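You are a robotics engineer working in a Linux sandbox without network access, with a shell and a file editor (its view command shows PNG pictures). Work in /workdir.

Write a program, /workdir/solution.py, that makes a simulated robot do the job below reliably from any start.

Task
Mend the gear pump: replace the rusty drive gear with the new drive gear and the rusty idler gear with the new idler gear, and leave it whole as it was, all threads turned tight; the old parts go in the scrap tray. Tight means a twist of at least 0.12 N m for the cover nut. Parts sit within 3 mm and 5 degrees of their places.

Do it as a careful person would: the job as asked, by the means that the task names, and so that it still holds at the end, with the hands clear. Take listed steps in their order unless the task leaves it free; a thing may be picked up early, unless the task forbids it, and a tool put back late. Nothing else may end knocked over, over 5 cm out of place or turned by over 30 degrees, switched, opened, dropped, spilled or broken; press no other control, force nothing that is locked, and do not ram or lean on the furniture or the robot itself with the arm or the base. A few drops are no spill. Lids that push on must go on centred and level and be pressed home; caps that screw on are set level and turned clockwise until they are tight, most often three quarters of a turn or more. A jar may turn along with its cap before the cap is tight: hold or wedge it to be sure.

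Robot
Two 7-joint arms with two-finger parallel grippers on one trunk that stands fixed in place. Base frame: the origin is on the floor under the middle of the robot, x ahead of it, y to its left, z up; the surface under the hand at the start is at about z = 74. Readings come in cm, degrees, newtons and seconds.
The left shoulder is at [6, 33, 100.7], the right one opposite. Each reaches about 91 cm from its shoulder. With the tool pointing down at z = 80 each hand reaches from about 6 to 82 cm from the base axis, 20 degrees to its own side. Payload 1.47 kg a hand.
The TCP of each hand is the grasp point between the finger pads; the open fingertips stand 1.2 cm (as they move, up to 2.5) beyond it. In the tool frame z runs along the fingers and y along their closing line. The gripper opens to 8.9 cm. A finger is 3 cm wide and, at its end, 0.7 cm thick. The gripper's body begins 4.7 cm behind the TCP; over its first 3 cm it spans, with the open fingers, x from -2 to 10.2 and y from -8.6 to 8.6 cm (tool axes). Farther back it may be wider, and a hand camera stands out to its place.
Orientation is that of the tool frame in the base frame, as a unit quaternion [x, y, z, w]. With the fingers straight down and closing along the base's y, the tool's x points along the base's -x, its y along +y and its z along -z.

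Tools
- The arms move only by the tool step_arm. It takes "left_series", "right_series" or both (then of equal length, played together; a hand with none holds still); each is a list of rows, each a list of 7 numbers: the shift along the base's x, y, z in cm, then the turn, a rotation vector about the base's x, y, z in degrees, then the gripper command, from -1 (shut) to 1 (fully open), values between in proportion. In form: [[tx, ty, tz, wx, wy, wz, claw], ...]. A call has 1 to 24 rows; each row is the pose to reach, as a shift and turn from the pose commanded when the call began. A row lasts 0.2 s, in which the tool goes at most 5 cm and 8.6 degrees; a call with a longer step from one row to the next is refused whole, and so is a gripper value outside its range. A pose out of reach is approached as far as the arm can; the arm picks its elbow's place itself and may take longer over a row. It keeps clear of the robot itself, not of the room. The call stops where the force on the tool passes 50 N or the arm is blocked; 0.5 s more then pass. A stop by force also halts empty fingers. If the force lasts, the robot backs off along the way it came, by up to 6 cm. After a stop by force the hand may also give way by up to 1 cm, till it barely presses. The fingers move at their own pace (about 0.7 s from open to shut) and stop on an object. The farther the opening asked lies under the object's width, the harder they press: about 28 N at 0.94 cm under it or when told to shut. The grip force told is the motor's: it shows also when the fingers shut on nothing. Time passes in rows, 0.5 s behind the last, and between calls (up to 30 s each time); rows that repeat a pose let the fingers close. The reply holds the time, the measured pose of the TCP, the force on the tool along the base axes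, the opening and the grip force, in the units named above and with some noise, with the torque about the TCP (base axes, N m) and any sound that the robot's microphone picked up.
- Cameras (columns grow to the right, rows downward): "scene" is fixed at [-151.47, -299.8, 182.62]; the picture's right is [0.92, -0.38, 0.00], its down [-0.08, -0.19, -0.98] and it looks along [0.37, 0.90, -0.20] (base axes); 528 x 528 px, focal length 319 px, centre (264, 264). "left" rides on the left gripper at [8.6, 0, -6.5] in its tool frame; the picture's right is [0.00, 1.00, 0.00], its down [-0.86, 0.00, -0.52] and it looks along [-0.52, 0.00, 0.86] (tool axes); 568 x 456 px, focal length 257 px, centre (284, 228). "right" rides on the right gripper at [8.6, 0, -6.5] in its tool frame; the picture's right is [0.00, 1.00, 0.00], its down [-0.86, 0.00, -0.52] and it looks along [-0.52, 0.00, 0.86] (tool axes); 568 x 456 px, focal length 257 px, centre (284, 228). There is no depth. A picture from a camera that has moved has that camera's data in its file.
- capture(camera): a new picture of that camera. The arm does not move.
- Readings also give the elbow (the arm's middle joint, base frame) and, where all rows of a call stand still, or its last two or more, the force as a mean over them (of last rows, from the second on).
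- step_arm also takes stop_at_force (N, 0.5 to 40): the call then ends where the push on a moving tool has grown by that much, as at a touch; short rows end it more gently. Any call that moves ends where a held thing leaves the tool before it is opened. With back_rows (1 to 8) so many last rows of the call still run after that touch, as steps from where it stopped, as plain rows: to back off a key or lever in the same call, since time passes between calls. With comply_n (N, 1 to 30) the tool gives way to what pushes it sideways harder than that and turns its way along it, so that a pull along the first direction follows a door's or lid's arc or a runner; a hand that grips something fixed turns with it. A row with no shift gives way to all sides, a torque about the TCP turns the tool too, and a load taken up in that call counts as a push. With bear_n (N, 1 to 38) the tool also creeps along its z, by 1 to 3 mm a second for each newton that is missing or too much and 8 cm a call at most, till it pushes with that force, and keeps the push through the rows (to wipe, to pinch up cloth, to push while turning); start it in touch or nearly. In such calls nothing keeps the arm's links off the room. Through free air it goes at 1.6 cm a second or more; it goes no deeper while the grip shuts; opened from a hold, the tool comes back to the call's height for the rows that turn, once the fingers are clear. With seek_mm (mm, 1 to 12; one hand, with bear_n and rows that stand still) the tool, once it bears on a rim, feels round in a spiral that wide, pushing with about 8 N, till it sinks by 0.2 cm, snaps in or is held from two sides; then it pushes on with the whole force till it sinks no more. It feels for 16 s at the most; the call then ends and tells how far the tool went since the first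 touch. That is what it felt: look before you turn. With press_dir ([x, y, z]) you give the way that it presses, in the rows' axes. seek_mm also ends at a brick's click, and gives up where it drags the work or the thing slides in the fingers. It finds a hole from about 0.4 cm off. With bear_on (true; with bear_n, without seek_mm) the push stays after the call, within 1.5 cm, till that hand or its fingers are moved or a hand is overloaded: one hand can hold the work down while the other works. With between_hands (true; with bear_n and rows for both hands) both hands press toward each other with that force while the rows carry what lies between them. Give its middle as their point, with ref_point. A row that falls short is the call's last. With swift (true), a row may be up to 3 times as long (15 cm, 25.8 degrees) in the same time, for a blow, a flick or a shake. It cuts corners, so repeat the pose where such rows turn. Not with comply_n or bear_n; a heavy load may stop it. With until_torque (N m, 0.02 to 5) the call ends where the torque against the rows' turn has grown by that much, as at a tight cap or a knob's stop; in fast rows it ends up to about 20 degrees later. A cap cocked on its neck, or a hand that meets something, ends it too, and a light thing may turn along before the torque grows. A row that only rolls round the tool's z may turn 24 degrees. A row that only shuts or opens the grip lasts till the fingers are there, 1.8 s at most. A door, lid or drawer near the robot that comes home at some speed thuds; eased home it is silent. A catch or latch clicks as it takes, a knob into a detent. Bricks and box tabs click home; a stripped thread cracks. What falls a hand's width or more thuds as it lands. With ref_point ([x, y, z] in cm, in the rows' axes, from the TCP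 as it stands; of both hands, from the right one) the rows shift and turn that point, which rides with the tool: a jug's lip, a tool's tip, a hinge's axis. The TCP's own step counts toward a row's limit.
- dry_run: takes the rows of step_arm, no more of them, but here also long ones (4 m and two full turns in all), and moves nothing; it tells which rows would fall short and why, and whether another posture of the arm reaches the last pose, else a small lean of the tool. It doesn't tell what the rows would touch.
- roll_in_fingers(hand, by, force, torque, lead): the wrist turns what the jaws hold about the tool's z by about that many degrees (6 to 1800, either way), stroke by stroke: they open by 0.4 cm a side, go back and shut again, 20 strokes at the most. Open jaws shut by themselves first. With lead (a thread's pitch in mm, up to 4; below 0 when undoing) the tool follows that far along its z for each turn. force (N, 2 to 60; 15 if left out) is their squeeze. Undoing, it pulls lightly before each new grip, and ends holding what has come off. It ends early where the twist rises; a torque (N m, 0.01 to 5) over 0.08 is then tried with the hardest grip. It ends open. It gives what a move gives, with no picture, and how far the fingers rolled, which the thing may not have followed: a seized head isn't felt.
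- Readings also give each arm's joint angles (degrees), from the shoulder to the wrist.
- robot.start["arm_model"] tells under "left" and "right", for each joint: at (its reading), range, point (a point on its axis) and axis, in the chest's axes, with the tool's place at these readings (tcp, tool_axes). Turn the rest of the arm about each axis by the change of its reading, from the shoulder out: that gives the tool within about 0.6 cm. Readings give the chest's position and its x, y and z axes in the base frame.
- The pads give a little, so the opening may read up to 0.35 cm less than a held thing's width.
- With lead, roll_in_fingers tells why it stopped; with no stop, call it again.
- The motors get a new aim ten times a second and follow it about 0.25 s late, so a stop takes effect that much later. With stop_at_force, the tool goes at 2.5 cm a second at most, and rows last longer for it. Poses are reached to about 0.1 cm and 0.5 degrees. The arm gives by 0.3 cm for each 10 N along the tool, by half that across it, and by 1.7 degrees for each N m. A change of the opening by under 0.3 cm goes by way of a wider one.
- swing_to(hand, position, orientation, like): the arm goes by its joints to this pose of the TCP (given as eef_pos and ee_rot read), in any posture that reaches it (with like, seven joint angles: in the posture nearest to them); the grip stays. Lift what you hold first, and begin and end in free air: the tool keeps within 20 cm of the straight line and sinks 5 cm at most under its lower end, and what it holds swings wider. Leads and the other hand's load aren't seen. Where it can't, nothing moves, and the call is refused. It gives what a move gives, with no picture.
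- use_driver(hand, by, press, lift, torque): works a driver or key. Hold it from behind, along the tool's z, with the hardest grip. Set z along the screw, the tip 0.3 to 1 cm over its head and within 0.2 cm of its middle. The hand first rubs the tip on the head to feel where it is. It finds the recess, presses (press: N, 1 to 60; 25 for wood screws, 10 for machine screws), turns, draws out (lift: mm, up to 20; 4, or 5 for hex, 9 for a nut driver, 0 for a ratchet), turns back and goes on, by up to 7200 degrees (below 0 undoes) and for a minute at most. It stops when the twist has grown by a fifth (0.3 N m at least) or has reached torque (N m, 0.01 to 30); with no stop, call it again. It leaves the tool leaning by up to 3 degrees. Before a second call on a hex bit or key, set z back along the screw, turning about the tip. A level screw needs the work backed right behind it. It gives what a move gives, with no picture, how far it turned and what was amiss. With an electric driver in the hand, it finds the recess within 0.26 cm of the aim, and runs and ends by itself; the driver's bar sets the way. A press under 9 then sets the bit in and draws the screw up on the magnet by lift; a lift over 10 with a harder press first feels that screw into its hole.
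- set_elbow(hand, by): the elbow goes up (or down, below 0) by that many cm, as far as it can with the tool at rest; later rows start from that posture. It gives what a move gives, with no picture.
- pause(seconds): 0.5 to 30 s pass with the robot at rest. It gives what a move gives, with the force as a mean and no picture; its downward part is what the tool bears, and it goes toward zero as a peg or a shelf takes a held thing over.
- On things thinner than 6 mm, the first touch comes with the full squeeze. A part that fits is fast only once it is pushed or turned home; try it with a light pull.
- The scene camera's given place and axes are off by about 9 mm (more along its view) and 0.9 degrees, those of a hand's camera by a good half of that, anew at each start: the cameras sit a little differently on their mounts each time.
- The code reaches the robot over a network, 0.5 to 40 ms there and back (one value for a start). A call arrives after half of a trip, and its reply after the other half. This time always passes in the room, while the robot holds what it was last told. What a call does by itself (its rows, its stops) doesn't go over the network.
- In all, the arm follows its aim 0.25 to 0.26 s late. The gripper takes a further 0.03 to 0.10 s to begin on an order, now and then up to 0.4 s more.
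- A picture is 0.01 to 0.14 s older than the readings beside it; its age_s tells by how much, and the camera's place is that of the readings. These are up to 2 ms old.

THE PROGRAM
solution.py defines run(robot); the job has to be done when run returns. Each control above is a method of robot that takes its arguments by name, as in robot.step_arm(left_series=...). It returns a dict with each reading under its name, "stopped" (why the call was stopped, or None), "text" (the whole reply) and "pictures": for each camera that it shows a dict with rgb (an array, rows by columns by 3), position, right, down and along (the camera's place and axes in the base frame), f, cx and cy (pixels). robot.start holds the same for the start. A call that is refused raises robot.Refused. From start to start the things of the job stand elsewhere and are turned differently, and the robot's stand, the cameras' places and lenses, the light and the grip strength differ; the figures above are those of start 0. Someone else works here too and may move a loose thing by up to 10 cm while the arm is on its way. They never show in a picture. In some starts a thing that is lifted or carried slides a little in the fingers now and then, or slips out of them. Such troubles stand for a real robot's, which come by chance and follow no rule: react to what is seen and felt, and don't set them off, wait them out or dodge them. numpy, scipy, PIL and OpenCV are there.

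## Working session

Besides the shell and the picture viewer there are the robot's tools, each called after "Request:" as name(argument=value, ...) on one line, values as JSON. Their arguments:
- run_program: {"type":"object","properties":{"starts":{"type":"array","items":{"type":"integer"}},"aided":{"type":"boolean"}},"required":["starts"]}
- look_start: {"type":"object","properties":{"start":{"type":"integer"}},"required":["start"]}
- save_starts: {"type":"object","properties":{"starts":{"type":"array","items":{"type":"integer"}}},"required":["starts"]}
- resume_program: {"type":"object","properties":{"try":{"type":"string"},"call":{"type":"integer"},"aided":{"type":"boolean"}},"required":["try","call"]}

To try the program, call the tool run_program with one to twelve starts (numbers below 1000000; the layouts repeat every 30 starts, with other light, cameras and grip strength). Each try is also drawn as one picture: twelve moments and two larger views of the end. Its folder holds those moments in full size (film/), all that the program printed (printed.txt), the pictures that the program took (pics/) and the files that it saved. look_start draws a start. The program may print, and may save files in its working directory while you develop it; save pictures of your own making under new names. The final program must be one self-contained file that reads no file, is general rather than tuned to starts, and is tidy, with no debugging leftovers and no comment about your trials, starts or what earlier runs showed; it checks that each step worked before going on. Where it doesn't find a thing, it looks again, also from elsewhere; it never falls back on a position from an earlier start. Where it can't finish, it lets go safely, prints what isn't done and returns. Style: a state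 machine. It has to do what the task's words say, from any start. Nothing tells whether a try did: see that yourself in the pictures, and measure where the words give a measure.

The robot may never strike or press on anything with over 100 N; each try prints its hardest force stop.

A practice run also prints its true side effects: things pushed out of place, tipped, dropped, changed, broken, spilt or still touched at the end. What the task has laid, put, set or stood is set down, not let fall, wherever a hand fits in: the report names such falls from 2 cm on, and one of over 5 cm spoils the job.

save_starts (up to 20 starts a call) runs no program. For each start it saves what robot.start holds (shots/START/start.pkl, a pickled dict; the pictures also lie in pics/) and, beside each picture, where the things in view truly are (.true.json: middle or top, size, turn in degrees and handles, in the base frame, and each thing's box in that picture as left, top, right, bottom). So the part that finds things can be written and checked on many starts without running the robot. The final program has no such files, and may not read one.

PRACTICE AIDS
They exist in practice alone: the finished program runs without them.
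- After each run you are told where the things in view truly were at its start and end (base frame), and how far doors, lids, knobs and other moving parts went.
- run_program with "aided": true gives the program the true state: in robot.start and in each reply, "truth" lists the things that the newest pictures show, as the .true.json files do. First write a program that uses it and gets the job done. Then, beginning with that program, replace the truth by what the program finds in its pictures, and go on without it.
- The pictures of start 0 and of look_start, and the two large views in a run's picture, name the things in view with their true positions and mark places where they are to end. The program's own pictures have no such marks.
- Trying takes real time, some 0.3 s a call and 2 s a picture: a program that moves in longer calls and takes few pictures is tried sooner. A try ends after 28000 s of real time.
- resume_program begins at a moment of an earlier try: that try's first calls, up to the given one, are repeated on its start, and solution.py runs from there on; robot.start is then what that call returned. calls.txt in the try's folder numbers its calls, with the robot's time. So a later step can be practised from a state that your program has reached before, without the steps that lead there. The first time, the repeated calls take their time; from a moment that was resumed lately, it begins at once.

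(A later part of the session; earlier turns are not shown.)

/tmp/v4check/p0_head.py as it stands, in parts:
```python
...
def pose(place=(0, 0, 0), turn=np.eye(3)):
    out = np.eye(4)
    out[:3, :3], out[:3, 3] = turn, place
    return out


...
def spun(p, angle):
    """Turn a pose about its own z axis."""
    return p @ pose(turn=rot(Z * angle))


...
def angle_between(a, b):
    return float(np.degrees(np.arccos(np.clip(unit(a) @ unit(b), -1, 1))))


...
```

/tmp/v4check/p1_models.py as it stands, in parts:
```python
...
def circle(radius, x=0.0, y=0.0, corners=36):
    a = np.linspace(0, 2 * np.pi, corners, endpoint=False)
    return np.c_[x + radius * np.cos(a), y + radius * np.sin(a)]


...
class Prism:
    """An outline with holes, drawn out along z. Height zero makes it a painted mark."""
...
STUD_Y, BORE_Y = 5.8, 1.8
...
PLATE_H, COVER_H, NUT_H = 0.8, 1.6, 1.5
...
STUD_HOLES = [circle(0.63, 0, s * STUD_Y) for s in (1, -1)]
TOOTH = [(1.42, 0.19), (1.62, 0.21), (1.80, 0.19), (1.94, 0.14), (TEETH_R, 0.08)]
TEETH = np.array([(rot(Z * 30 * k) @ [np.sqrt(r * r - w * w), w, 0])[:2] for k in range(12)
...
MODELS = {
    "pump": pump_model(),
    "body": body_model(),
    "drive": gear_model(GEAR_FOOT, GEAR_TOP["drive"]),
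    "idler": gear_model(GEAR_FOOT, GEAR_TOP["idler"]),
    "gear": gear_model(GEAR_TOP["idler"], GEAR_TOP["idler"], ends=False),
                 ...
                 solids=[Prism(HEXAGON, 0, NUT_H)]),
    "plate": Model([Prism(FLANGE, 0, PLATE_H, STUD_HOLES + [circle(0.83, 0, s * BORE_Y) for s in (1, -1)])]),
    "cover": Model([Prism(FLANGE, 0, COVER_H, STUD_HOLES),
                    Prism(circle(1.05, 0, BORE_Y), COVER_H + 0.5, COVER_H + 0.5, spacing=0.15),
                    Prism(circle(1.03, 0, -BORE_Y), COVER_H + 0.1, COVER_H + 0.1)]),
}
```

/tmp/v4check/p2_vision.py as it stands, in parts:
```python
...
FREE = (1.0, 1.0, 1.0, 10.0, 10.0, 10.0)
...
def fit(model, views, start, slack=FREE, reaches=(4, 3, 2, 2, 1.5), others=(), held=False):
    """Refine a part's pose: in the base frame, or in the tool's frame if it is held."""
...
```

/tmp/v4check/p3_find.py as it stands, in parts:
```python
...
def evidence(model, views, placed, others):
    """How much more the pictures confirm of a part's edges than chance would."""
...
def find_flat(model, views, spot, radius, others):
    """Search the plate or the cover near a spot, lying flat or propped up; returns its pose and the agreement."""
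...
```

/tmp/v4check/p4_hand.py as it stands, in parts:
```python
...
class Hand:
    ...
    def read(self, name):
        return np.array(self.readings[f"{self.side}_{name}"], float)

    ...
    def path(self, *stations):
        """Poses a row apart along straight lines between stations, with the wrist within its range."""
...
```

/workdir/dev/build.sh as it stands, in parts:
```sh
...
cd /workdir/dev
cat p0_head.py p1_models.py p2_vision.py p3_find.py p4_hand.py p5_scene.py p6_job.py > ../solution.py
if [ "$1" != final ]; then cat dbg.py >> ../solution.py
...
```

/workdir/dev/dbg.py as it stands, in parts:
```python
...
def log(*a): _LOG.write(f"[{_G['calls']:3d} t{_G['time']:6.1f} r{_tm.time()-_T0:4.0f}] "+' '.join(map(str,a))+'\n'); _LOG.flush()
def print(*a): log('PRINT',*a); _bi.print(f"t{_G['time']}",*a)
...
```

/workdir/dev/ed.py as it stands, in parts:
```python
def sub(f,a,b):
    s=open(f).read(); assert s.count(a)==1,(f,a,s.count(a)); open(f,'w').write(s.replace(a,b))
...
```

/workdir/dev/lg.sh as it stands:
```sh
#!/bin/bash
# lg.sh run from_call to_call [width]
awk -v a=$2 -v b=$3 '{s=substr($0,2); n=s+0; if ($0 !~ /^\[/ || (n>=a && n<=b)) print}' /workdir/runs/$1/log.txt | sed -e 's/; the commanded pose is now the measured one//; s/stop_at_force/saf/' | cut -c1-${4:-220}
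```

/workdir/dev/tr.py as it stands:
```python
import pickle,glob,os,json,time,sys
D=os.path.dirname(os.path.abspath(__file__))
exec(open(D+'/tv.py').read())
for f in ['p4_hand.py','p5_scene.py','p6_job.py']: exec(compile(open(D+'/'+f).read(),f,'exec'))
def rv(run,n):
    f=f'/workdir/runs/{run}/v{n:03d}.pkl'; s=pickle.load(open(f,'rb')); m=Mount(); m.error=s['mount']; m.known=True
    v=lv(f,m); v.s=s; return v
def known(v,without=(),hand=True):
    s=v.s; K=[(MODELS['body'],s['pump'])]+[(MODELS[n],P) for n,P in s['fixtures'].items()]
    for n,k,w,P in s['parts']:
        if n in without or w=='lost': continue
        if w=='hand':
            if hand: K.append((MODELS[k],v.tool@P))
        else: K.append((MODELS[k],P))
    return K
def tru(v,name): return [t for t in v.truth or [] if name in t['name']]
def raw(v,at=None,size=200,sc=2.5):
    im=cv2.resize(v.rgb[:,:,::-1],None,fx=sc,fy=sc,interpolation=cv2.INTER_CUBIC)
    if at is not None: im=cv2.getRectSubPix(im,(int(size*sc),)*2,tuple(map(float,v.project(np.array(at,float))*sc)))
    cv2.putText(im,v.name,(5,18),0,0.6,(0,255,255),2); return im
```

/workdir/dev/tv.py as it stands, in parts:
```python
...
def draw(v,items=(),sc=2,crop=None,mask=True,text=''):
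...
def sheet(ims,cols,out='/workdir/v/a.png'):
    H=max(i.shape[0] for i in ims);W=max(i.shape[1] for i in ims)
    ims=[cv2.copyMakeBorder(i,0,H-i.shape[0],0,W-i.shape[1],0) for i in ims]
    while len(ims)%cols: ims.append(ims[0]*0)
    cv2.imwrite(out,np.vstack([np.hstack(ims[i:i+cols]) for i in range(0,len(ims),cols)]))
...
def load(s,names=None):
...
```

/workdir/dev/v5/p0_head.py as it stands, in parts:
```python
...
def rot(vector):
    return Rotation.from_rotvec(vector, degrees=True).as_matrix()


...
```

```bash
cd /workdir/dev; grep -nE "INJECT pump cover" ../runs/023_start29/log.txt | cut -c1-100; awk '/INJECT pump cover/{f=1} f' ../runs/023_start29/log.txt | grep -E "cover|FIND_F" | cut -c1-260 | head -40; tail -60 ../runs/023_start29/log.txt | cut -c1-220
```

```text
132:[144 t 289.9 r 375] INJECT pump cover row 2 of 5
[144 t 289.9 r 375] INJECT pump cover row 2 of 5
[146 t 293.4 r 379] PRINT In set_aside: the pump cover slipped out of the fingers
[146 t 293.4 r 379] STATE recover pump cover rss 339
[148 t 295.6 r 381] STATE hunt pump cover rss 339
[160 t 304.2 r 395]   FIND_FLAT [31.14  8.31 74.37] [ 3.7 -1.4 13.1] 0.58 TRUE [31.2, 8.3, 75.0] y-77.0 t176 2.3s
[160 t 304.2 r 396]   REFIT pump cover seated score 0.24 change [ 0.02 -0.01 -0.02] [ 0.1  0.1 -0.1] mid [51.05  8.51 82.15] y0.0 t0.1 TRUE [31.2, 8.3, 75.0] y-77.0 t176 1.5s
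[160 t 304.2 r 404]   COLOUR_FITS pump cover True 0.0s
[160 t 304.2 r 404]   EXAMINE [43.76  8.28 74.08] 4.0 True [('pump cover', 'loose')]
[160 t 304.2 r 404] STATE pick_up pump cover rss 339
[164 t 319.3 r 417]   REFIT pump cover  score 0.46 change [-0.02  0.06 -0.  ] [ 0.   0.  -0.1] mid [31.11  8.32 75.16] y-167.1 t3.9 TRUE [31.2, 8.3, 75.0] y-77.0 t176 0.1s
[168 t 324.9 r 424] STATE set_aside pump cover rss 339
[172 t 327.9 r 431]   REFIT pump cover held score 0.41 change [-0.03  0.02  0.01] [-0.  -0.8  0. ] mid [36.53  8.08 88.33] y-179.7 t1.0 TRUE [36.5, 8.0, 88.2] y-90.0 t179 0.0s
[185 t 349.6 r 464] STATE recover wear plate rss 339
[199 t 360.9 r 486]   FIND_FLAT [42.7   1.79 74.08] [0.  0.  2.8] 0.11 TRUE [51.0, 8.5, 80.9] y-90.0 t0 8.6s
[274 t 499.9 r 663] STATE recover new idler gear rss 339
[324 t 570.1 r 763] STATE pick_up pump cover rss 339
[328 t 573.7 r 767]   REFIT pump cover  score 0.46 change [0.03 0.07 0.  ] [0.  0.  0.4] mid [36.52  8.   74.88] y-179.2 t0.1 TRUE [36.5, 7.8, 75.0] y-89.0 t176 0.1s
[332 t 579.4 r 773] STATE mount pump cover rss 339
[336 t 583.9 r 785]   REFIT pump cover held score 0.39 change [-0.05 -0.01  0.04] [-0.1 -7.6 -0.1] mid [51.24  8.62 88.26] y0.3 t7.9 TRUE [51.2, 8.8, 88.4] y90.0 t176 0.1s
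[340 t 585.9 r 789]   REFIT pump cover held score 0.37 change [-0.02  0.01  0.02] [ 0.  -0.4 -0. ] mid [51.2   8.55 88.28] y-0.0 t0.7 TRUE [51.1, 8.7, 88.5] y90.0 t176 0.0s
[351 t 679.1 r 962] PRINT In mount: the pump cover does not go home
[351 t 679.1 r 962] STATE recover pump cover rss 339
[352 t 680.8 r 966] STATE mount pump cover rss 339
[356 t 682.5 r 969]   REFIT pump cover held score 0.47 change [ 0.19 -0.01 -0.37] [0.1 7.5 0. ] mid [51.17  8.42 88.57] y0.4 t7.2 TRUE [51.1, 8.5, 88.4] y90.0 t172 0.1s
[360 t 684.5 r 973]   REFIT pump cover held score 0.43 change [0. 0. 0.] [ 0.1 -0.1 -0.1] mid [51.05  8.34 88.48] y0.5 t0.5 TRUE [51.0, 8.4, 88.3] y90.0 t180 0.0s
[371 t 777.1 r1132] PRINT In mount: the pump cover does not go home
[371 t 777.1 r1132] STATE recover pump cover rss 339
[372 t 778.8 r1136] STATE set_aside pump cover rss 339
[376 t 781.5 r1140]   REFIT pump cover held score 0.44 change [ 0.03 -0.01 -0.15] [ 0.   7.3 -0. ] mid [36.71  7.91 88.68] y0.1 t7.5 TRUE [36.7, 8.0, 88.5] y90.0 t172 0.0s
[376 t 781.5 r1141] STATE recover pump cover rss 339
[377 t 782.8 r1142] STATE set_aside pump cover rss 339
[377 t 782.8 r1142] STATE recover pump cover rss 339
[377 t 782.8 r1142] STATE set_aside pump cover rss 339
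[377 t 782.8 r1142] STATE recover pump cover rss 339
[377 t 782.8 r1142] STATE set_aside pump cover rss 339
[377 t 782.8 r1143] STATE recover pump cover rss 339
[377 t 782.8 r1143] STATE set_aside pump cover rss 339
[377 t 782.8 r1143] STATE recover pump cover rss 339
[377 t 782.8 r1143] STATE set_aside pump cover rss 339
[377 t 782.8 r1143] STATE recover pump cover rss 339
[352 t 680.8 r 966] STATE mount pump cover rss 339
[354 t 681.5 r 967]    step_ l n1  [51.08  8.22 89.67] F [-0.7, 1.2, -2.4] T [-0.01, -0.01, 0.02] op 5.61 22.6 j [32, 15, -1, 109, -7, 59, 125] 
[356 t 682.5 r 969]   LOOK 50 left aim-tool [-0.08  0.11  0.18  0.15  0.34 -0.33]
[356 t 682.5 r 969]   REFIT pump cover held score 0.47 change [ 0.19 -0.01 -0.37] [0.1 7.5 0. ] mid [51.17  8.42 88.57] y0.4 t7.2 TRUE [51.1, 8.5, 88.4] y90.0 t172 0.1s
[356 t 682.5 r 969]   SLID
[358 t 683.5 r 971]    step_ l n1  [51.01  8.28 89.61] F [-0.4, 0.4, -1.8] T [-0.02, -0.06, -0.04] op 5.61 22.5 j [29, 12, -1, 114, 0, 53, 119] 
[360 t 684.5 r 973]   LOOK 51 left aim-tool [ 0.04  0.15  0.17  0.37  0.14 -0.4 ]
[360 t 684.5 r 973]   REFIT pump cover held score 0.43 change [0. 0. 0.] [ 0.1 -0.1 -0.1] mid [51.05  8.34 88.48] y0.5 t0.5 TRUE [51.0, 8.4, 88.3] y90.0 t180 0.0s
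[360 t 684.5 r 973]   PLACE [51.03  8.52 81.38] tilt 0 twist,lean 119.0 0.0 cam -0.0
[361 t 686.0 r 975]    step_ l n4 {'stop_at_force': 5} [51.07  8.27 87.77] F [0.8, -0.1, -1.7] T [-0.03, 0.01, 0.03] op 5.61 23.0 j [29, 14, -1, 115, 1, 51, 119] 
[362 t 687.3 r 977]    step_ l n18 {'stop_at_force': 4} [51.08  8.24 87.14] F [0.3, -0.3, -2.1] T [0.01, 0.01, 0.01] op 5.61 22.4 j [29, 14, -1, 115, 1, 50, 119] stopped in row 4 (left hand): FORCE; lies on the row's lin
[363 t 704.5 r1007]    step_ l n2 {'bear_n': 6, 'seek_mm': 4, 'press_dir': [0, 0, -1]} [51.13  8.38 87.05] F [-0.21, -0.24, 3.6] T [0.08, 0.06, 0.03] op 5.61 22.2 j [30, 15, -1, 115, 0, 50, 120] 
[363 t 704.5 r1007]    TEXT time: 704.5 | left_eef_pos: [51.13, 8.38, 87.05] | left_ee_rot: [0.697, 0.717, 0.001, 0.003] | left_contact_force: [-1.8, -0.2, 4.9] | left_mean force: [-0.21, -0.24, 3.6] | left_wrist_torque:
[364 t 705.4 r1008]    step_ l n16 {'stop_at_force': 4} [51.1   8.47 87.02] F [0.3, -1.2, -2.0] T [0.0, -0.02, 0.01] op 5.61 23.2 j [29, 15, -1, 115, 0, 50, 119] stopped in row 2 (left hand): FORCE; lies on the row's lin
[365 t 722.6 r1036]    step_ l n2 {'bear_n': 6, 'seek_mm': 4, 'press_dir': [0, 0, -1]} [51.26  8.52 87.03] F [-0.16, -0.36, 3.57] T [0.05, 0.03, 0.01] op 5.61 22.7 j [29, 14, -1, 116, 0, 49, 119] 
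[365 t 722.6 r1036]    TEXT time: 722.6 | left_eef_pos: [51.26, 8.52, 87.03] | left_ee_rot: [0.699, 0.715, 0.001, 0.005] | left_contact_force: [0.0, -0.6, 3.3] | left_mean force: [-0.16, -0.36, 3.57] | left_wrist_torque:
[366 t 723.5 r1038]    step_ l n16 {'stop_at_force': 4} [51.25  8.64 87.01] F [-0.8, -0.4, -1.0] T [-0.01, 0.02, 0.01] op 5.61 22.8 j [29, 14, -1, 116, 0, 50, 118] stopped in row 2 (left hand): FORCE; lies on the row's l
[367 t 740.7 r1065]    step_ l n2 {'bear_n': 6, 'seek_mm': 4, 'press_dir': [0, 0, -1]} [51.65  8.71 86.99] F [-0.23, -0.5, 3.54] T [0.06, 0.07, 0.01] op 5.61 22.6 j [29, 15, -1, 115, 0, 50, 118] 
[367 t 740.7 r1065]    TEXT time: 740.7 | left_eef_pos: [51.65, 8.71, 86.99] | left_ee_rot: [0.704, 0.71, 0.001, 0.001] | left_contact_force: [-1.0, 0.9, 3.1] | left_mean force: [-0.23, -0.5, 3.54] | left_wrist_torque: [
[368 t 741.7 r1066]    step_ l n15 {'stop_at_force': 4} [51.55  8.73 86.98] F [0.8, -0.2, -1.3] T [0.02, 0.02, 0.0] op 5.61 23.0 j [29, 15, -1, 115, 0, 50, 118] stopped in row 3 (left hand): FORCE; lies on the row's line
[369 t 759.0 r1097]    step_ l n2 {'bear_n': 6, 'seek_mm': 4, 'press_dir': [0, 0, -1]} [51.8   8.73 86.91] F [-0.07, -0.46, 3.6] T [0.09, 0.02, -0.02] op 5.61 23.4 j [29, 15, -1, 114, 0, 50, 118] 
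[369 t 759.0 r1097]    TEXT time: 759.0 | left_eef_pos: [51.8, 8.73, 86.91] | left_ee_rot: [0.706, 0.708, 0.002, 0.002] | left_contact_force: [-0.3, 0.8, 3.1] | left_mean force: [-0.07, -0.46, 3.6] | left_wrist_torque: [
[370 t 760.0 r1098]    step_ l n15 {'stop_at_force': 4} [51.75  8.72 86.89] F [-0.7, 0.1, -1.3] T [0.0, -0.01, -0.01] op 5.61 23.1 j [29, 15, -1, 114, 0, 50, 118] stopped in row 2 (left hand): FORCE; lies on the row's li
[371 t 777.1 r1132]    step_ l n2 {'bear_n': 6, 'seek_mm': 4, 'press_dir': [0, 0, -1]} [51.75  8.78 86.86] F [0.09, -0.6, 3.63] T [-0.01, 0.02, 0.0] op 5.61 23.1 j [29, 15, -1, 115, 1, 50, 118] 
[371 t 777.1 r1132]    TEXT time: 777.1 | left_eef_pos: [51.75, 8.78, 86.86] | left_ee_rot: [0.704, 0.71, -0.001, 0.004] | left_contact_force: [0.4, -2.2, 3.9] | left_mean force: [0.09, -0.6, 3.63] | left_wrist_torque: [
[371 t 777.1 r1132] PRINT In mount: the pump cover does not go home
[371 t 777.1 r1132] STATE recover pump cover rss 339
[372 t 778.8 r1136]    step_ l n6 {'stop_at_force': 15} [51.73  8.89 89.47] F [0.2, 0.0, -2.7] T [0.01, -0.05, 0.04] op 5.61 22.3 j [29, 13, -1, 113, 0, 53, 117] 
[372 t 778.8 r1136] STATE set_aside pump cover rss 339
[374 t 780.5 r1138]    step_ l n5  [36.64  7.9  89.66] F [-0.7, -0.9, -2.1] T [0.02, 0.01, 0.0] op 5.61 22.8 j [34, -9, 5, 139, 1, 50, 129] 
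[376 t 781.5 r1140]   LOOK 52 left aim-tool [-0.17  0.01  0.11 -0.19  0.06 -0.16]
[376 t 781.5 r1140]   REFIT pump cover held score 0.44 change [ 0.03 -0.01 -0.15] [ 0.   7.3 -0. ] mid [36.71  7.91 88.68] y0.1 t7.5 TRUE [36.7, 8.0, 88.5] y90.0 t172 0.0s
[376 t 781.5 r1140]   SLID
[376 t 781.5 r1141] PRINT In set_aside: no hand has a clear way there
[376 t 781.5 r1141] STATE recover pump cover rss 339
[377 t 782.8 r1142]    step_ l n2 {'stop_at_force': 15} [36.63  7.96 90.25] F [0.2, 0.1, -2.1] T [0.0, 0.02, 0.02] op 5.61 23.0 j [34, -9, 5, 138, 1, 51, 129] 
[377 t 782.8 r1142] STATE set_aside pump cover rss 339
[377 t 782.8 r1142] PRINT In set_aside: no hand has a clear way there
[377 t 782.8 r1142] STATE recover pump cover rss 339
[377 t 782.8 r1142] STATE set_aside pump cover rss 339
[377 t 782.8 r1142] PRINT In set_aside: no hand has a clear way there
[377 t 782.8 r1142] STATE recover pump cover rss 339
[377 t 782.8 r1142] STATE set_aside pump cover rss 339
[377 t 782.8 r1143] PRINT In set_aside: no hand has a clear way there
[377 t 782.8 r1143] STATE recover pump cover rss 339
[377 t 782.8 r1143] STATE set_aside pump cover rss 339
[377 t 782.8 r1143] PRINT In set_aside: no hand has a clear way there
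[377 t 782.8 r1143] STATE recover pump cover rss 339
[377 t 782.8 r1143] STATE set_aside pump cover rss 339
[377 t 782.8 r1143] PRINT In set_aside: no hand has a clear way there
[377 t 782.8 r1143] STATE recover pump cover rss 339
[377 t 782.8 r1143] STATE set_aside pump cover rss 339
[377 t 782.8 r1143] PRINT In set_aside: no hand has a clear way there
[377 t 782.8 r1143] STATE finish pump cover rss 339
[377 t 782.8 r1143] STATE recover pump cover rss 339
[377 t 782.8 r1143] STATE set_aside pump cover rss 339
[377 t 782.8 r1143] PRINT In finish: no hand has a clear way there
[379 t 787.4 r1150]    step_ l n14  [ 42.    47.98 105.2 ] F [1.0, 0.2, -2.7] T [0.05, 0.01, 0.02] op 5.61 22.9 j [31, -26, -44, 120, -18, 80, 17] 
[380 t 789.0 r1153]    set_e l n0 {'by': 15} [ 42.    47.85 105.19] F [-0.8, -0.4, -2.4] T [-0.01, -0.01, 0.01] op 5.61 22.7 j [-21, -18, -1, 121, 0, 77, 1] 
[380 t 789.0 r1153] PRINT Not done: pump cover to the pump; cover nut to the pump; cover nut to the pump.
```

```bash
cd /workdir/runs; for r in 016_* 017_* 018_* 023_*; do [ -f $r/log.txt ] && awk -v r=$r '/INJECT/{inj=1} /PRINT/{ if ($0 ~ /slipped/) {print r, (inj?"inj":"NAT"), substr($0,index($0,"PRINT")+6); inj=0} }' $r/log.txt; done | awk '{print}' | grep NAT; echo; for r in 018_* 023_*; do grep -hE "FIND_FLAT|FIND_COCKED" $r/log.txt | grep -E "0\.[4-9][0-9] TRUE" | sed "s/^/$r /" | cut -c1-170; done
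```

```text
016_start18 NAT In set_aside: the cover nut slipped out of the fingers
016_start7 NAT In mount: the wear plate slipped out of the fingers
017_start0 NAT In mount: the cover nut slipped out of the fingers
017_start11 NAT In set_aside: the wear plate slipped out of the fingers
017_start11 NAT In mount: the pump cover slipped out of the fingers
017_start28 NAT In pick_up: the new idler gear slipped out of the fingers
017_start28 NAT In mount: the new idler gear slipped out of the fingers
023_start21 NAT In pick_up: the pump cover slipped out of the fingers
023_start26 NAT In pick_up: the pump cover slipped out of the fingers
023_start26 NAT In mount: the new drive gear slipped out of the fingers

018_start13 [274 t 423.8 r 661]   FIND_FLAT [37.98  0.64 74.73] [-2.6 -7.8 56.4] 0.62 TRUE [37.9, 0.6, 75.1] y-34.0 t6 2.1s
018_start13 [327 t 502.6 r 800]   FIND_COCKED [46.    1.7  79.61] [ -2.2  -0.9 -15.2] 0.41 TRUE [59.1, -5.8, 76.1] y161.0 t90 8.0s
018_start13 [1029 t1464.7 r2180]   FIND_FLAT [32.79  0.26 74.11] [-0.  -0.  23.7] 0.70 TRUE [32.8, 0.2, 74.4] y-66.0 t0 2.4s
018_start13 [1029 t1464.7 r2190]   FIND_COCKED [46.    3.53 80.1 ] [7.  5.6 0.5] 0.40 TRUE [32.8, 0.2, 74.4] y-66.0 t0 9.0s
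018_start16 [156 t 301.8 r 460]   FIND_FLAT [46.86 24.7  74.74] [-7.9 14.7 61.5] 0.63 TRUE [47.0, 25.0, 75.8] y-29.0 t16 2.2s
018_start16 [324 t 531.6 r 775]   FIND_COCKED [46.05  5.31 79.51] [-0.6 -2.2 29.7] 0.57 TRUE [17.3, -3.5, 75.7] y-106.0 t72 6.7s
018_start16 [336 t 555.7 r 818]   FIND_COCKED [46.02  5.29 79.53] [-0.4 -0.1 29.8] 0.58 TRUE [17.3, -3.5, 75.7] y-106.0 t72 6.9s
018_start16 [373 t 610.0 r 908]   FIND_COCKED [46.04  5.31 79.54] [-0.5 -0.  29.8] 0.62 TRUE [17.4, -3.6, 75.6] y-112.0 t73 8.6s
018_start7 [178 t 342.4 r 551]   FIND_COCKED [56.07 -1.56 83.  ] [10.7 -4.4  0.2] 0.54 TRUE [56.0, -1.6, 83.3] y-90.0 t11 7.8s
018_start7 [204 t 384.9 r 600]   FIND_FLAT [52.79 16.01 74.03] [  0.   -0.  132.7] 0.67 TRUE [52.8, 16.0, 74.4] y-137.0 t0 2.2s
018_start9 [202 t 376.9 r 548]   FIND_FLAT [55.   21.18 74.07] [ -0.    0.  157.1] 0.59 TRUE [55.0, 21.2, 74.4] y-112.0 t0 2.3s
018_start9 [227 t 413.0 r 597]   FIND_FLAT [47.5  33.32 74.05] [-0.  -0.  16.8] 0.59 TRUE [47.5, 33.4, 74.4] y-73.0 t0 2.1s
023_start21 [159 t 305.9 r 428]   FIND_COCKED [50.99  8.42 84.05] [ 3.6 -1.7 -0.6] 0.49 TRUE [51.0, 8.4, 84.8] y-90.0 t7 12.8s
023_start21 [183 t 348.7 r 473]   FIND_FLAT [34.44  9.01 74.14] [ -0.   -0.  159.7] 0.52 TRUE [34.4, 8.9, 75.0] y-111.0 t0 2.2s
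023_start21 [337 t 581.9 r 793]   FIND_COCKED [50.94 10.21 79.47] [-4.   0.9 29.3] 0.51 TRUE [70.3, 9.2, 76.0] y-115.0 t65 10.2s
023_start21 [418 t 717.0 r 958]   FIND_FLAT [43.96 20.97 74.15] [  0.   -0.  141.8] 0.64 TRUE [44.0, 20.9, 74.4] y-128.0 t0 2.1s
023_start25 [176 t 338.8 r 480]   FIND_FLAT [38.81 12.16 74.87] [-3.6 16.4 24.4] 0.61 TRUE [38.9, 12.2, 75.3] y-65.0 t19 2.4s
023_start25 [176 t 338.8 r 489]   FIND_COCKED [51.12  3.42 79.69] [  3.9 -15.6  -0.3] 0.49 TRUE [38.9, 12.2, 75.3] y-65.0 t19 7.3s
023_start25 [268 t 483.8 r 692]   FIND_COCKED [51.02  5.39 79.58] [ 1.2  0.7 29.2] 0.61 TRUE [71.4, -2.2, 76.1] y175.0 t90 8.7s
023_start26 [155 t 303.1 r 437]   FIND_COCKED [56.06  8.57 81.24] [-0.6  0.1 -0.3] 0.58 TRUE [56.0, 8.5, 82.4] y-90.0 t0 10.7s
023_start26 [192 t 369.8 r 515]   FIND_FLAT [49.47 21.08 74.56] [  16.2   -4.4 -172.1] 0.64 TRUE [49.4, 21.1, 75.0] y-83.0 t9 1.8s
023_start26 [500 t 807.3 r1049]   FIND_FLAT [45.2  28.97 74.02] [ 0.   0.  29.6] 0.64 TRUE [45.2, 29.0, 74.4] y-60.0 t0 1.9s
023_start26 [544 t 874.9 r1150]   FIND_FLAT [40.06  8.35 74.03] [-0.  -0.  84.4] 0.59 TRUE [40.1, 8.4, 75.0] y-6.0 t0 2.5s
023_start28 [162 t 318.8 r 421]   FIND_COCKED [46.   -1.44 81.3 ] [ 0.2  0.8 -0.2] 0.57 TRUE [46.0, -1.5, 82.4] y-90.0 t0 7.5s
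023_start28 [304 t 573.7 r 786]   FIND_FLAT [44.49 13.63 74.68] [  7.2 -17.3  46.1] 0.63 TRUE [44.3, 13.4, 75.8] y-44.0 t16 2.2s
023_start29 [160 t 304.2 r 395]   FIND_FLAT [31.14  8.31 74.37] [ 3.7 -1.4 13.1] 0.58 TRUE [31.2, 8.3, 75.0] y-77.0 t176 2.3s
023_start29 [199 t 360.9 r 501]   FIND_COCKED [51.03  8.48 80.54] [-0.5  0.6  0.2] 0.63 TRUE [51.0, 8.5, 80.9] y-90.0 t0 12.7s
```

```bash
cd /workdir/dev; ./lg.sh 023_start29 148 172 120 | grep LOOK; cat > t70.py <<'E'
exec(open('/workdir/dev/tr.py').read())
ims=[raw(rv('023_start29',n),(31.2,8.3,75.5),240,2) for n in (23,24,25,26)]
sheet(ims,4)
E
python3 -c "__file__='/workdir/dev/t70.py'; exec(open(__file__).read())"
```

```text
[152 t 298.2 r 385]   LOOK 21 left aim-tool [ 0.06 -0.05  0.04  0.    0.   -0.4 ]
[156 t 301.2 r 388]   LOOK 22 left aim-tool [ 0.   -0.03  0.03 -0.16 -0.02 -0.38]
[160 t 304.2 r 392]   LOOK 23 left aim-tool [-0.05  0.03 -0.06  0.36 -0.14 -0.31]
[164 t 319.3 r 416]   LOOK 24 left aim-tool [ 0.09  0.   -0.11 -0.01  0.3  -0.41]
[172 t 327.9 r 431]   LOOK 25 left aim-tool [-0.03 -0.04  0.04 -0.12  0.49 -0.4 ]
```

View /workdir/v/a.png

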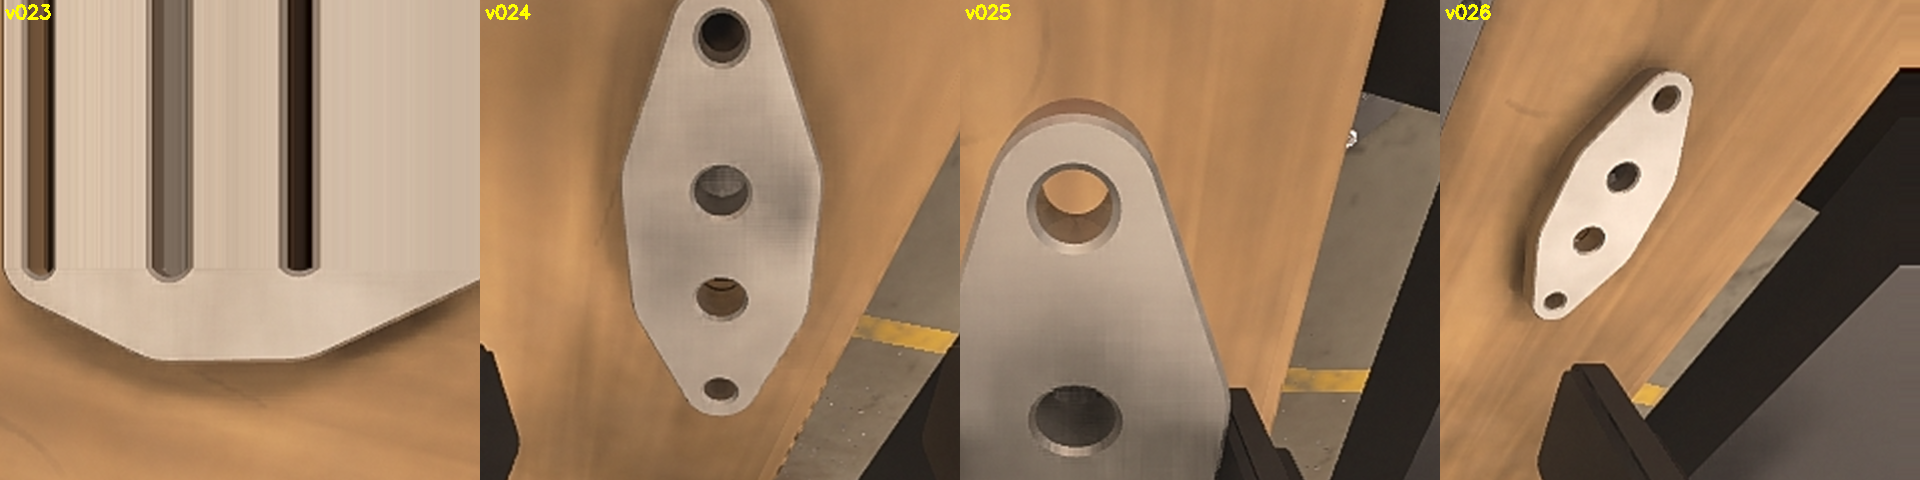

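```bash
cd /workdir/runs; for r in 016_start18 016_start7 017_start0 017_start11 017_start28 023_start21 023_start26; do echo == $r; grep -B3 -E "PRINT.*slipped" $r/log.txt | grep -v "^--" | grep -vE "dry" | cut -c1-230 | awk '/INJECT/{skip=1} {buf=buf $0 "\n"} /PRINT/{if(!skip) printf "%s", buf; buf=""; skip=0}'; done; tail -5 023_start29/calls.txt
```

```text
== 016_start18
[424 t 744.5 r1238]    step_ l n2 {'stop_at_force': 15} [58.68 31.24 77.45] F [-0.2, -0.6, 0.1] T [0.0, 0.0, 0.01] op 1.98 27.7 j [-44, 45, 26, 138, -45, -41, -14] 
[424 t 744.5 r1238] STATE set_aside cover nut
[426 t 749.2 r1245]    step_ l n12  [34.73  8.96 90.2 ] F [-0.1, -0.7, -0.1] T [-0.02, -0.01, -0.03] op 0.0 21.4 j [32, -10, 28, 179, 30, -44, -1] stopped in row 12 (left hand): the held thing left the tool; the commanded pose is 
[426 t 749.2 r1245] PRINT In set_aside: the cover nut slipped out of the fingers
== 016_start7
[318 t 565.3 r1043]    step_ l n1  [56.05 -1.62 90.37] F [0.09, 0.38, -3.54] T [0.01, -0.02, -0.05] op 5.54 23.7 j [175, -44, -123, 85, -37, 72, -34] 
[319 t 567.9 r1047]    step_ l n24 {'stop_at_force': 4} [56.12 -1.72 87.71] F [-0.4, -0.9, -4.4] T [-0.03, 0.02, 0.03] op 5.54 23.7 j [174, -47, -122, 86, -42, 70, -32] stopped in row 11 (left hand): FORCE; lies on the row's line,
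[320 t 571.9 r1054]    step_ l n2 {'bear_n': 6, 'seek_mm': 4, 'press_dir': [0, 0, -1]} [56.08 -1.8  85.47] F [-1.03, 0.41, -1.67] T [-0.05, -0.02, 0.03] op 0.01 19.1 j [174, -50, -122, 87, -44, 69, -31] stopped in row 2 (left hand
[320 t 571.9 r1054] PRINT In mount: the wear plate slipped out of the fingers
== 017_start0
[331 t 616.7 r1396]    step_ l n2 {'stop_at_force': 15} [60.46 25.89 77.97] F [0.1, -0.4, -0.5] T [-0.01, -0.01, -0.01] op 1.7 27.6 j [6, 30, 2, 109, -2, 41, 9] 
[331 t 616.7 r1396] STATE mount cover nut rss 402
[333 t 618.5 r1399]    step_ l n10  [57.61 17.37 90.48] F [-1.4, -3.0, -1.0] T [0.26, -0.09, 0.0] op 0.02 22.7 j [11, 17, 6, 106, -2, 57, 9] stopped in row 7 (left hand): the held thing left the tool; the commanded pose is now the
[333 t 618.5 r1399] PRINT In mount: the cover nut slipped out of the fingers
== 017_start11
[159 t 396.7 r1141]    step_ l n10 {'stop_at_force': 15} [56.06  3.51 88.03] F [-0.7, 0.4, -2.9] T [0.03, 0.01, 0.0] op 5.61 27.4 j [22, 26, 10, 97, -5, 57, -56] 
[159 t 396.7 r1141] STATE set_aside wear plate rss 347
[161 t 399.5 r1145]    step_ l n7  [44.87 19.99 90.01] F [0.4, 0.4, -1.0] T [-0.1, 0.06, 0.0] op 0.0 21.8 j [13, -7, 5, 136, 1, 50, -48] stopped in row 7 (left hand): the held thing left the tool; the commanded pose is now the mea
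[161 t 399.5 r1145] PRINT In set_aside: the wear plate slipped out of the fingers
[317 t 662.7 r1536]    step_ l n2 {'stop_at_force': 15} [40.94  3.41 77.55] F [-0.1, 0.0, -1.5] T [-0.02, 0.03, 0.0] op 5.63 26.6 j [6, 20, 33, 130, -20, 34, -36] 
[317 t 662.7 r1536] STATE mount pump cover rss 347
[319 t 665.3 r1542]    step_ l n7  [55.63  3.65 89.82] F [0.3, -0.7, 0.0] T [-0.02, -0.02, 0.02] op 0.02 22.4 j [4, 28, 33, 96, -17, 62, -48] stopped in row 7 (left hand): the held thing left the tool; the commanded pose is now th
[319 t 665.3 r1542] PRINT In mount: the pump cover slipped out of the fingers
== 017_start28
[297 t 548.2 r1289]    step_ l n10 {'stop_at_force': 6} [58.65 31.49 77.36] F [0.4, -0.8, 0.4] T [0.0, -0.01, 0.02] op 2.88 0.0 j [13, 23, -7, 129, -112, 25, 143] 
[298 t 549.5 r1291]    step_ l n2  [58.62 31.49 77.36] F [-0.37, -0.09, -0.42] T [0.03, 0.03, 0.01] op 1.41 21.5 j [13, 23, -7, 129, -112, 25, 143] 
[300 t 552.8 r1296]    step_ l n13 {'stop_at_force': 8} [61.6  33.14 81.99] F [0.8, -0.2, -0.2] T [-0.03, -0.02, -0.03] op 0.49 2.1 j [-20, 42, 23, 83, -6, 75, 31] 
[300 t 552.8 r1296] PRINT In pick_up: the new idler gear slipped out of the fingers
[336 t 595.7 r1356]    step_ l n2 {'stop_at_force': 15} [67.15 28.82 82.92] F [0.4, 0.2, -2.2] T [-0.04, -0.01, -0.03] op 1.42 21.5 j [-22, 35, 25, 98, 7, 44, 99] 
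[336 t 595.7 r1356] STATE mount new idler gear rss 379
[338 t 598.5 r1360]    step_ l n24  [58.29 15.93 99.36] F [0.0, -2.0, 0.6] T [0.3, -0.06, 0.1] op 0.0 18.0 j [-19, -1, 36, 122, 9, 36, 79] stopped in row 12 (left hand): the held thing left the tool; the commanded pose is now the 
[338 t 598.5 r1360] PRINT In mount: the new idler gear slipped out of the fingers
== 023_start21
[143 t 290.9 r 381]    step_ l n10 {'stop_at_force': 6} [51.    8.63 83.78] F [0.0, -0.7, -0.3] T [0.01, 0.01, -0.01] op 7.09 0.1 j [44, 18, -17, 117, 7, 45, 114] 
[144 t 292.2 r 385]    step_ l n2  [50.98  8.64 83.77] F [-0.15, -0.07, 0.51] T [0.18, 0.06, 0.0] op 5.61 27.9 j [44, 18, -17, 117, 7, 45, 114] 
[145 t 295.4 r 391]    step_ l n10 {'stop_at_force': 15} [51.02  8.62 88.93] F [0.1, -0.4, 0.1] T [-0.04, 0.02, -0.04] op 0.01 22.3 j [45, 13, -17, 114, 5, 53, 115] stopped in row 10 (left hand): the held thing left the tool; the 
[145 t 295.4 r 391] PRINT In pick_up: the pump cover slipped out of the fingers
== 023_start26
[139 t 289.3 r 390]    step_ l n10 {'stop_at_force': 6} [56.07  8.46 83.71] F [1.1, 1.3, 0.3] T [0.02, 0.0, -0.01] op 7.08 0.1 j [58, 30, -36, 105, 22, 52, 102] 
[140 t 290.4 r 394]    step_ l n2  [56.04  8.46 83.71] F [-0.09, -0.06, 0.03] T [-0.11, -0.01, 0.05] op 5.59 23.1 j [58, 30, -36, 105, 22, 52, 102] 
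[141 t 292.7 r 400]    step_ l n10 {'stop_at_force': 15} [55.97  8.42 87.81] F [-0.8, 0.4, 0.2] T [0.0, 0.0, -0.02] op 0.0 18.7 j [59, 26, -38, 103, 19, 57, 104] stopped in row 10 (left hand): the held thing left the tool; the com
[141 t 292.7 r 400] PRINT In pick_up: the pump cover slipped out of the fingers
[284 t 507.5 r 693]    step_ l n2 {'stop_at_force': 15} [71.34 10.36 82.95] F [0.7, -0.3, -1.5] T [0.03, 0.06, 0.03] op 1.39 23.0 j [25, 55, -11, 57, 9, 69, 22] 
[284 t 507.5 r 693] STATE mount new drive gear rss 342
[286 t 509.8 r 696]    step_ l n7  [57.42 10.05 95.67] F [-0.4, 0.2, 0.1] T [0.04, 0.02, -0.01] op 0.0 19.0 j [35, 18, -13, 95, 5, 66, 22] stopped in row 7 (left hand): the held thing left the tool; the commanded pose is now the m
[286 t 509.8 r 696] PRINT In mount: the new drive gear slipped out of the fingers
376 781.5 s capture
377 782.8 s step_arm
378 784.1 s dry_run
379 787.4 s step_arm
380 789.0 s set_elbow
```

```bash
cd /workdir/dev; cat > t71.py <<'E'
import pickle,glob,os,collections
for r in sorted(glob.glob('/workdir/runs/0[12]*')):
    seen=collections.defaultdict(list)
    for f in sorted(glob.glob(r+'/v*.pkl')):
        s=pickle.load(open(f,'rb'))
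        for t in s.get('truth') or []:
            n=t['name']
            if any(k in n for k in ('gear','nut','plate','cover')) or n=='scrap': continue
            c=tuple(t['centre'])+(t['yaw'],)
            if not seen[n] or max(abs(a-b) for a,b in zip(c,seen[n][-1][1]))>1.5: seen[n].append((f[-7:-4],c))
    print(os.path.basename(r),{n:v for n,v in seen.items() if len(v)>1 and len(v)<6})
E
python3 t71.py
```

```text
016_start10 {}
016_start15 {}
016_start18 {}
016_start2 {}
016_start22 {}
016_start28 {}
016_start5 {}
016_start7 {}
017_start0 {}
017_start1 {}
017_start10 {}
017_start11 {}
017_start18 {}
017_start19 {}
017_start2 {}
017_start23 {}
017_start28 {}
017_start3 {}
017_start6 {}
017_start9 {}
018_start12 {}
018_start13 {'leaflet': [('001', (71.2, 4.9, 87.3, -80.0)), ('095', (107.1, 3.5, 87.3, 90.0)), ('096', (71.3, 4.9, 87.3, -80.0))]}
018_start14 {'scrap tray': [('001', (40.0, -17.5, 75.7, -90.0)), ('028', (39.1, -21.6, 75.7, -97.0))]}
018_start16 {}
018_start17 {}
018_start18 {}
018_start7 {}
018_start9 {'scrap tray': [('001', (50.0, -17.5, 75.7, -90.0)), ('042', (52.3, -18.1, 75.7, -95.0))]}
023_start18 {}
023_start20 {'leaflet': [('001', (81.1, 28.3, 87.3, -86.0)), ('058', (87.0, 29.3, 87.3, -79.0))]}
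023_start21 {'leaflet': [('002', (81.2, 13.2, 87.3, -80.0)), ('052', (112.1, 8.5, 87.3, 90.0)), ('053', (81.3, 13.2, 87.3, -80.0))]}
023_start24 {}
023_start25 {'leaflet': [('001', (82.7, -4.0, 87.3, -93.0)), ('041', (112.1, 3.5, 87.3, 90.0)), ('050', (82.8, -4.0, 87.3, -93.0))]}
023_start26 {}
023_start28 {}
023_start29 {}
```

```bash
cd /workdir/dev; cat ed.py; cat > e9.py <<'E'
exec(open('/workdir/dev/ed.py').read())
# cover model: the bearing bores show on its underside
sub('p1_models.py','''                    Prism(circle(1.03, 0, -BORE_Y), COVER_H + 0.1, COVER_H + 0.1)]),''',
'''                    Prism(circle(1.03, 0, -BORE_Y), COVER_H + 0.1, COVER_H + 0.1),
                    *(Prism(bore, 0, 0, spacing=0.15) for bore in BORES)]),''')
sub('p1_models.py','''STUD_HOLES + [circle(0.83, 0, s * BORE_Y) for s in (1, -1)])]),''','''STUD_HOLES + BORES)]),''')
sub('p1_models.py','''TOOTH = [''','''BORES = [circle(0.83, 0, s * BORE_Y) for s in (1, -1)]
TOOTH = [''')
E
python3 e9.py; cat > t72.py <<'E'
exec(open('/workdir/dev/tr.py').read())
M=MODELS['cover']
def flipped(p): return p@pose(Z*COVER_H,rot(Y*180))
def test(run,ns,spot):
    V=[rv(run,n) for n in ns]; K=known(V[0],without=('pump cover',))
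    P,s=find_flat(M,V,np.array([*spot,V[0].s['level']]),12,K)
    out=[fit(M,V,q,FREE,(3,2,2,1.5),K) for q in (P,spun(P,180),flipped(P),spun(flipped(P),180))]
    print(run,ns,'%.2f'%s,[('%.2f'%s,'%.0f'%evidence(M,V,p,K),p[:3,3].round(1),round(angle_between(p[:3,2],Z))) for p,s in out],[(t['centre'],t['tilt']) for t in tru(V[0],'pump cover')])
    return V,max(out,key=lambda f:f[1])[0]
V,P=test('023_start29',(21,22,23),(31,8))
ims=[draw(v,[(M,P)],2,crop=240) for v in V]
import re
for run,call,spot in (('018_start16',156,(47,25)),('023_start21',183,(34,9)),('023_start26',544,(40,8)),('023_start28',304,(44,13))):
    ns=[int(m.group(2)) for l in open(f'/workdir/runs/{run}/log.txt') for m in [re.match(r'\[\s*(\d+).*LOOK (\d+)',l)] if m and int(m.group(1))<=call][-3:]
    V,P=test(run,ns,spot); ims.append(draw(V[0],[(M,P)],2,crop=240))
sheet(ims,4)
E
python3 -c "__file__='/workdir/dev/t72.py'; exec(open(__file__).read())"
```

```text
def sub(f,a,b):
    s=open(f).read(); assert s.count(a)==1,(f,a,s.count(a)); open(f,'w').write(s.replace(a,b))
def between(f,a,b,new):
    s=open(f).read(); assert s.count(a)==1,(f,a,s.count(a)); i=s.index(a); j=s.index(b,i+len(a)) if b else len(s); open(f,'w').write(s[:i]+new+s[j:])
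023_start29 (21, 22, 23) 0.58 [('0.58', '281', array([31.1,  8.3, 74.4]), 4), ('0.58', '284', array([31.1,  8.3, 74.4]), 4), ('0.70', '374', array([31.1,  8.2, 76. ]), 176), ('0.70', '374', array([31.1,  8.2, 76. ]), 176)] [([31.2, 8.3, 75.0], 176)]
018_start16 [21, 22, 23] 0.63 [('0.63', '421', array([46.9, 24.7, 74.7]), 16), ('0.61', '394', array([46.9, 24.7, 74.7]), 15), ('0.55', '349', array([47.1, 25.1, 76.3]), 164), ('0.55', '349', array([47.1, 25.1, 76.3]), 164)] [([47.0, 25.0, 75.8], 16)]
023_start21 [25, 26, 27] 0.51 [('0.64', '431', array([34.3,  8.9, 73.9]), 1), ('0.68', '478', array([34.3,  8.9, 73.9]), 2), ('0.62', '417', array([34.3,  8.9, 75.5]), 178), ('0.62', '417', array([34.3,  8.9, 75.5]), 178)] [([34.4, 8.9, 75.0], 0)]
023_start26 [84, 85, 86] 0.59 [('0.63', '401', array([40. ,  8.4, 73.9]), 2), ('0.60', '375', array([40. ,  8.4, 73.9]), 2), ('0.58', '353', array([40. ,  8.3, 75.5]), 178), ('0.58', '352', array([40. ,  8.3, 75.5]), 178)] [([40.1, 8.4, 75.0], 0)]
023_start28 [40, 41, 42] 0.63 [('0.63', '411', array([44.5, 13.6, 74.7]), 18), ('0.59', '378', array([44.5, 13.6, 74.6]), 17), ('0.55', '346', array([44.1, 13.3, 76.2]), 163), ('0.55', '348', array([44.1, 13.3, 76.2]), 163)] [([44.3, 13.4, 75.8], 16)]
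```

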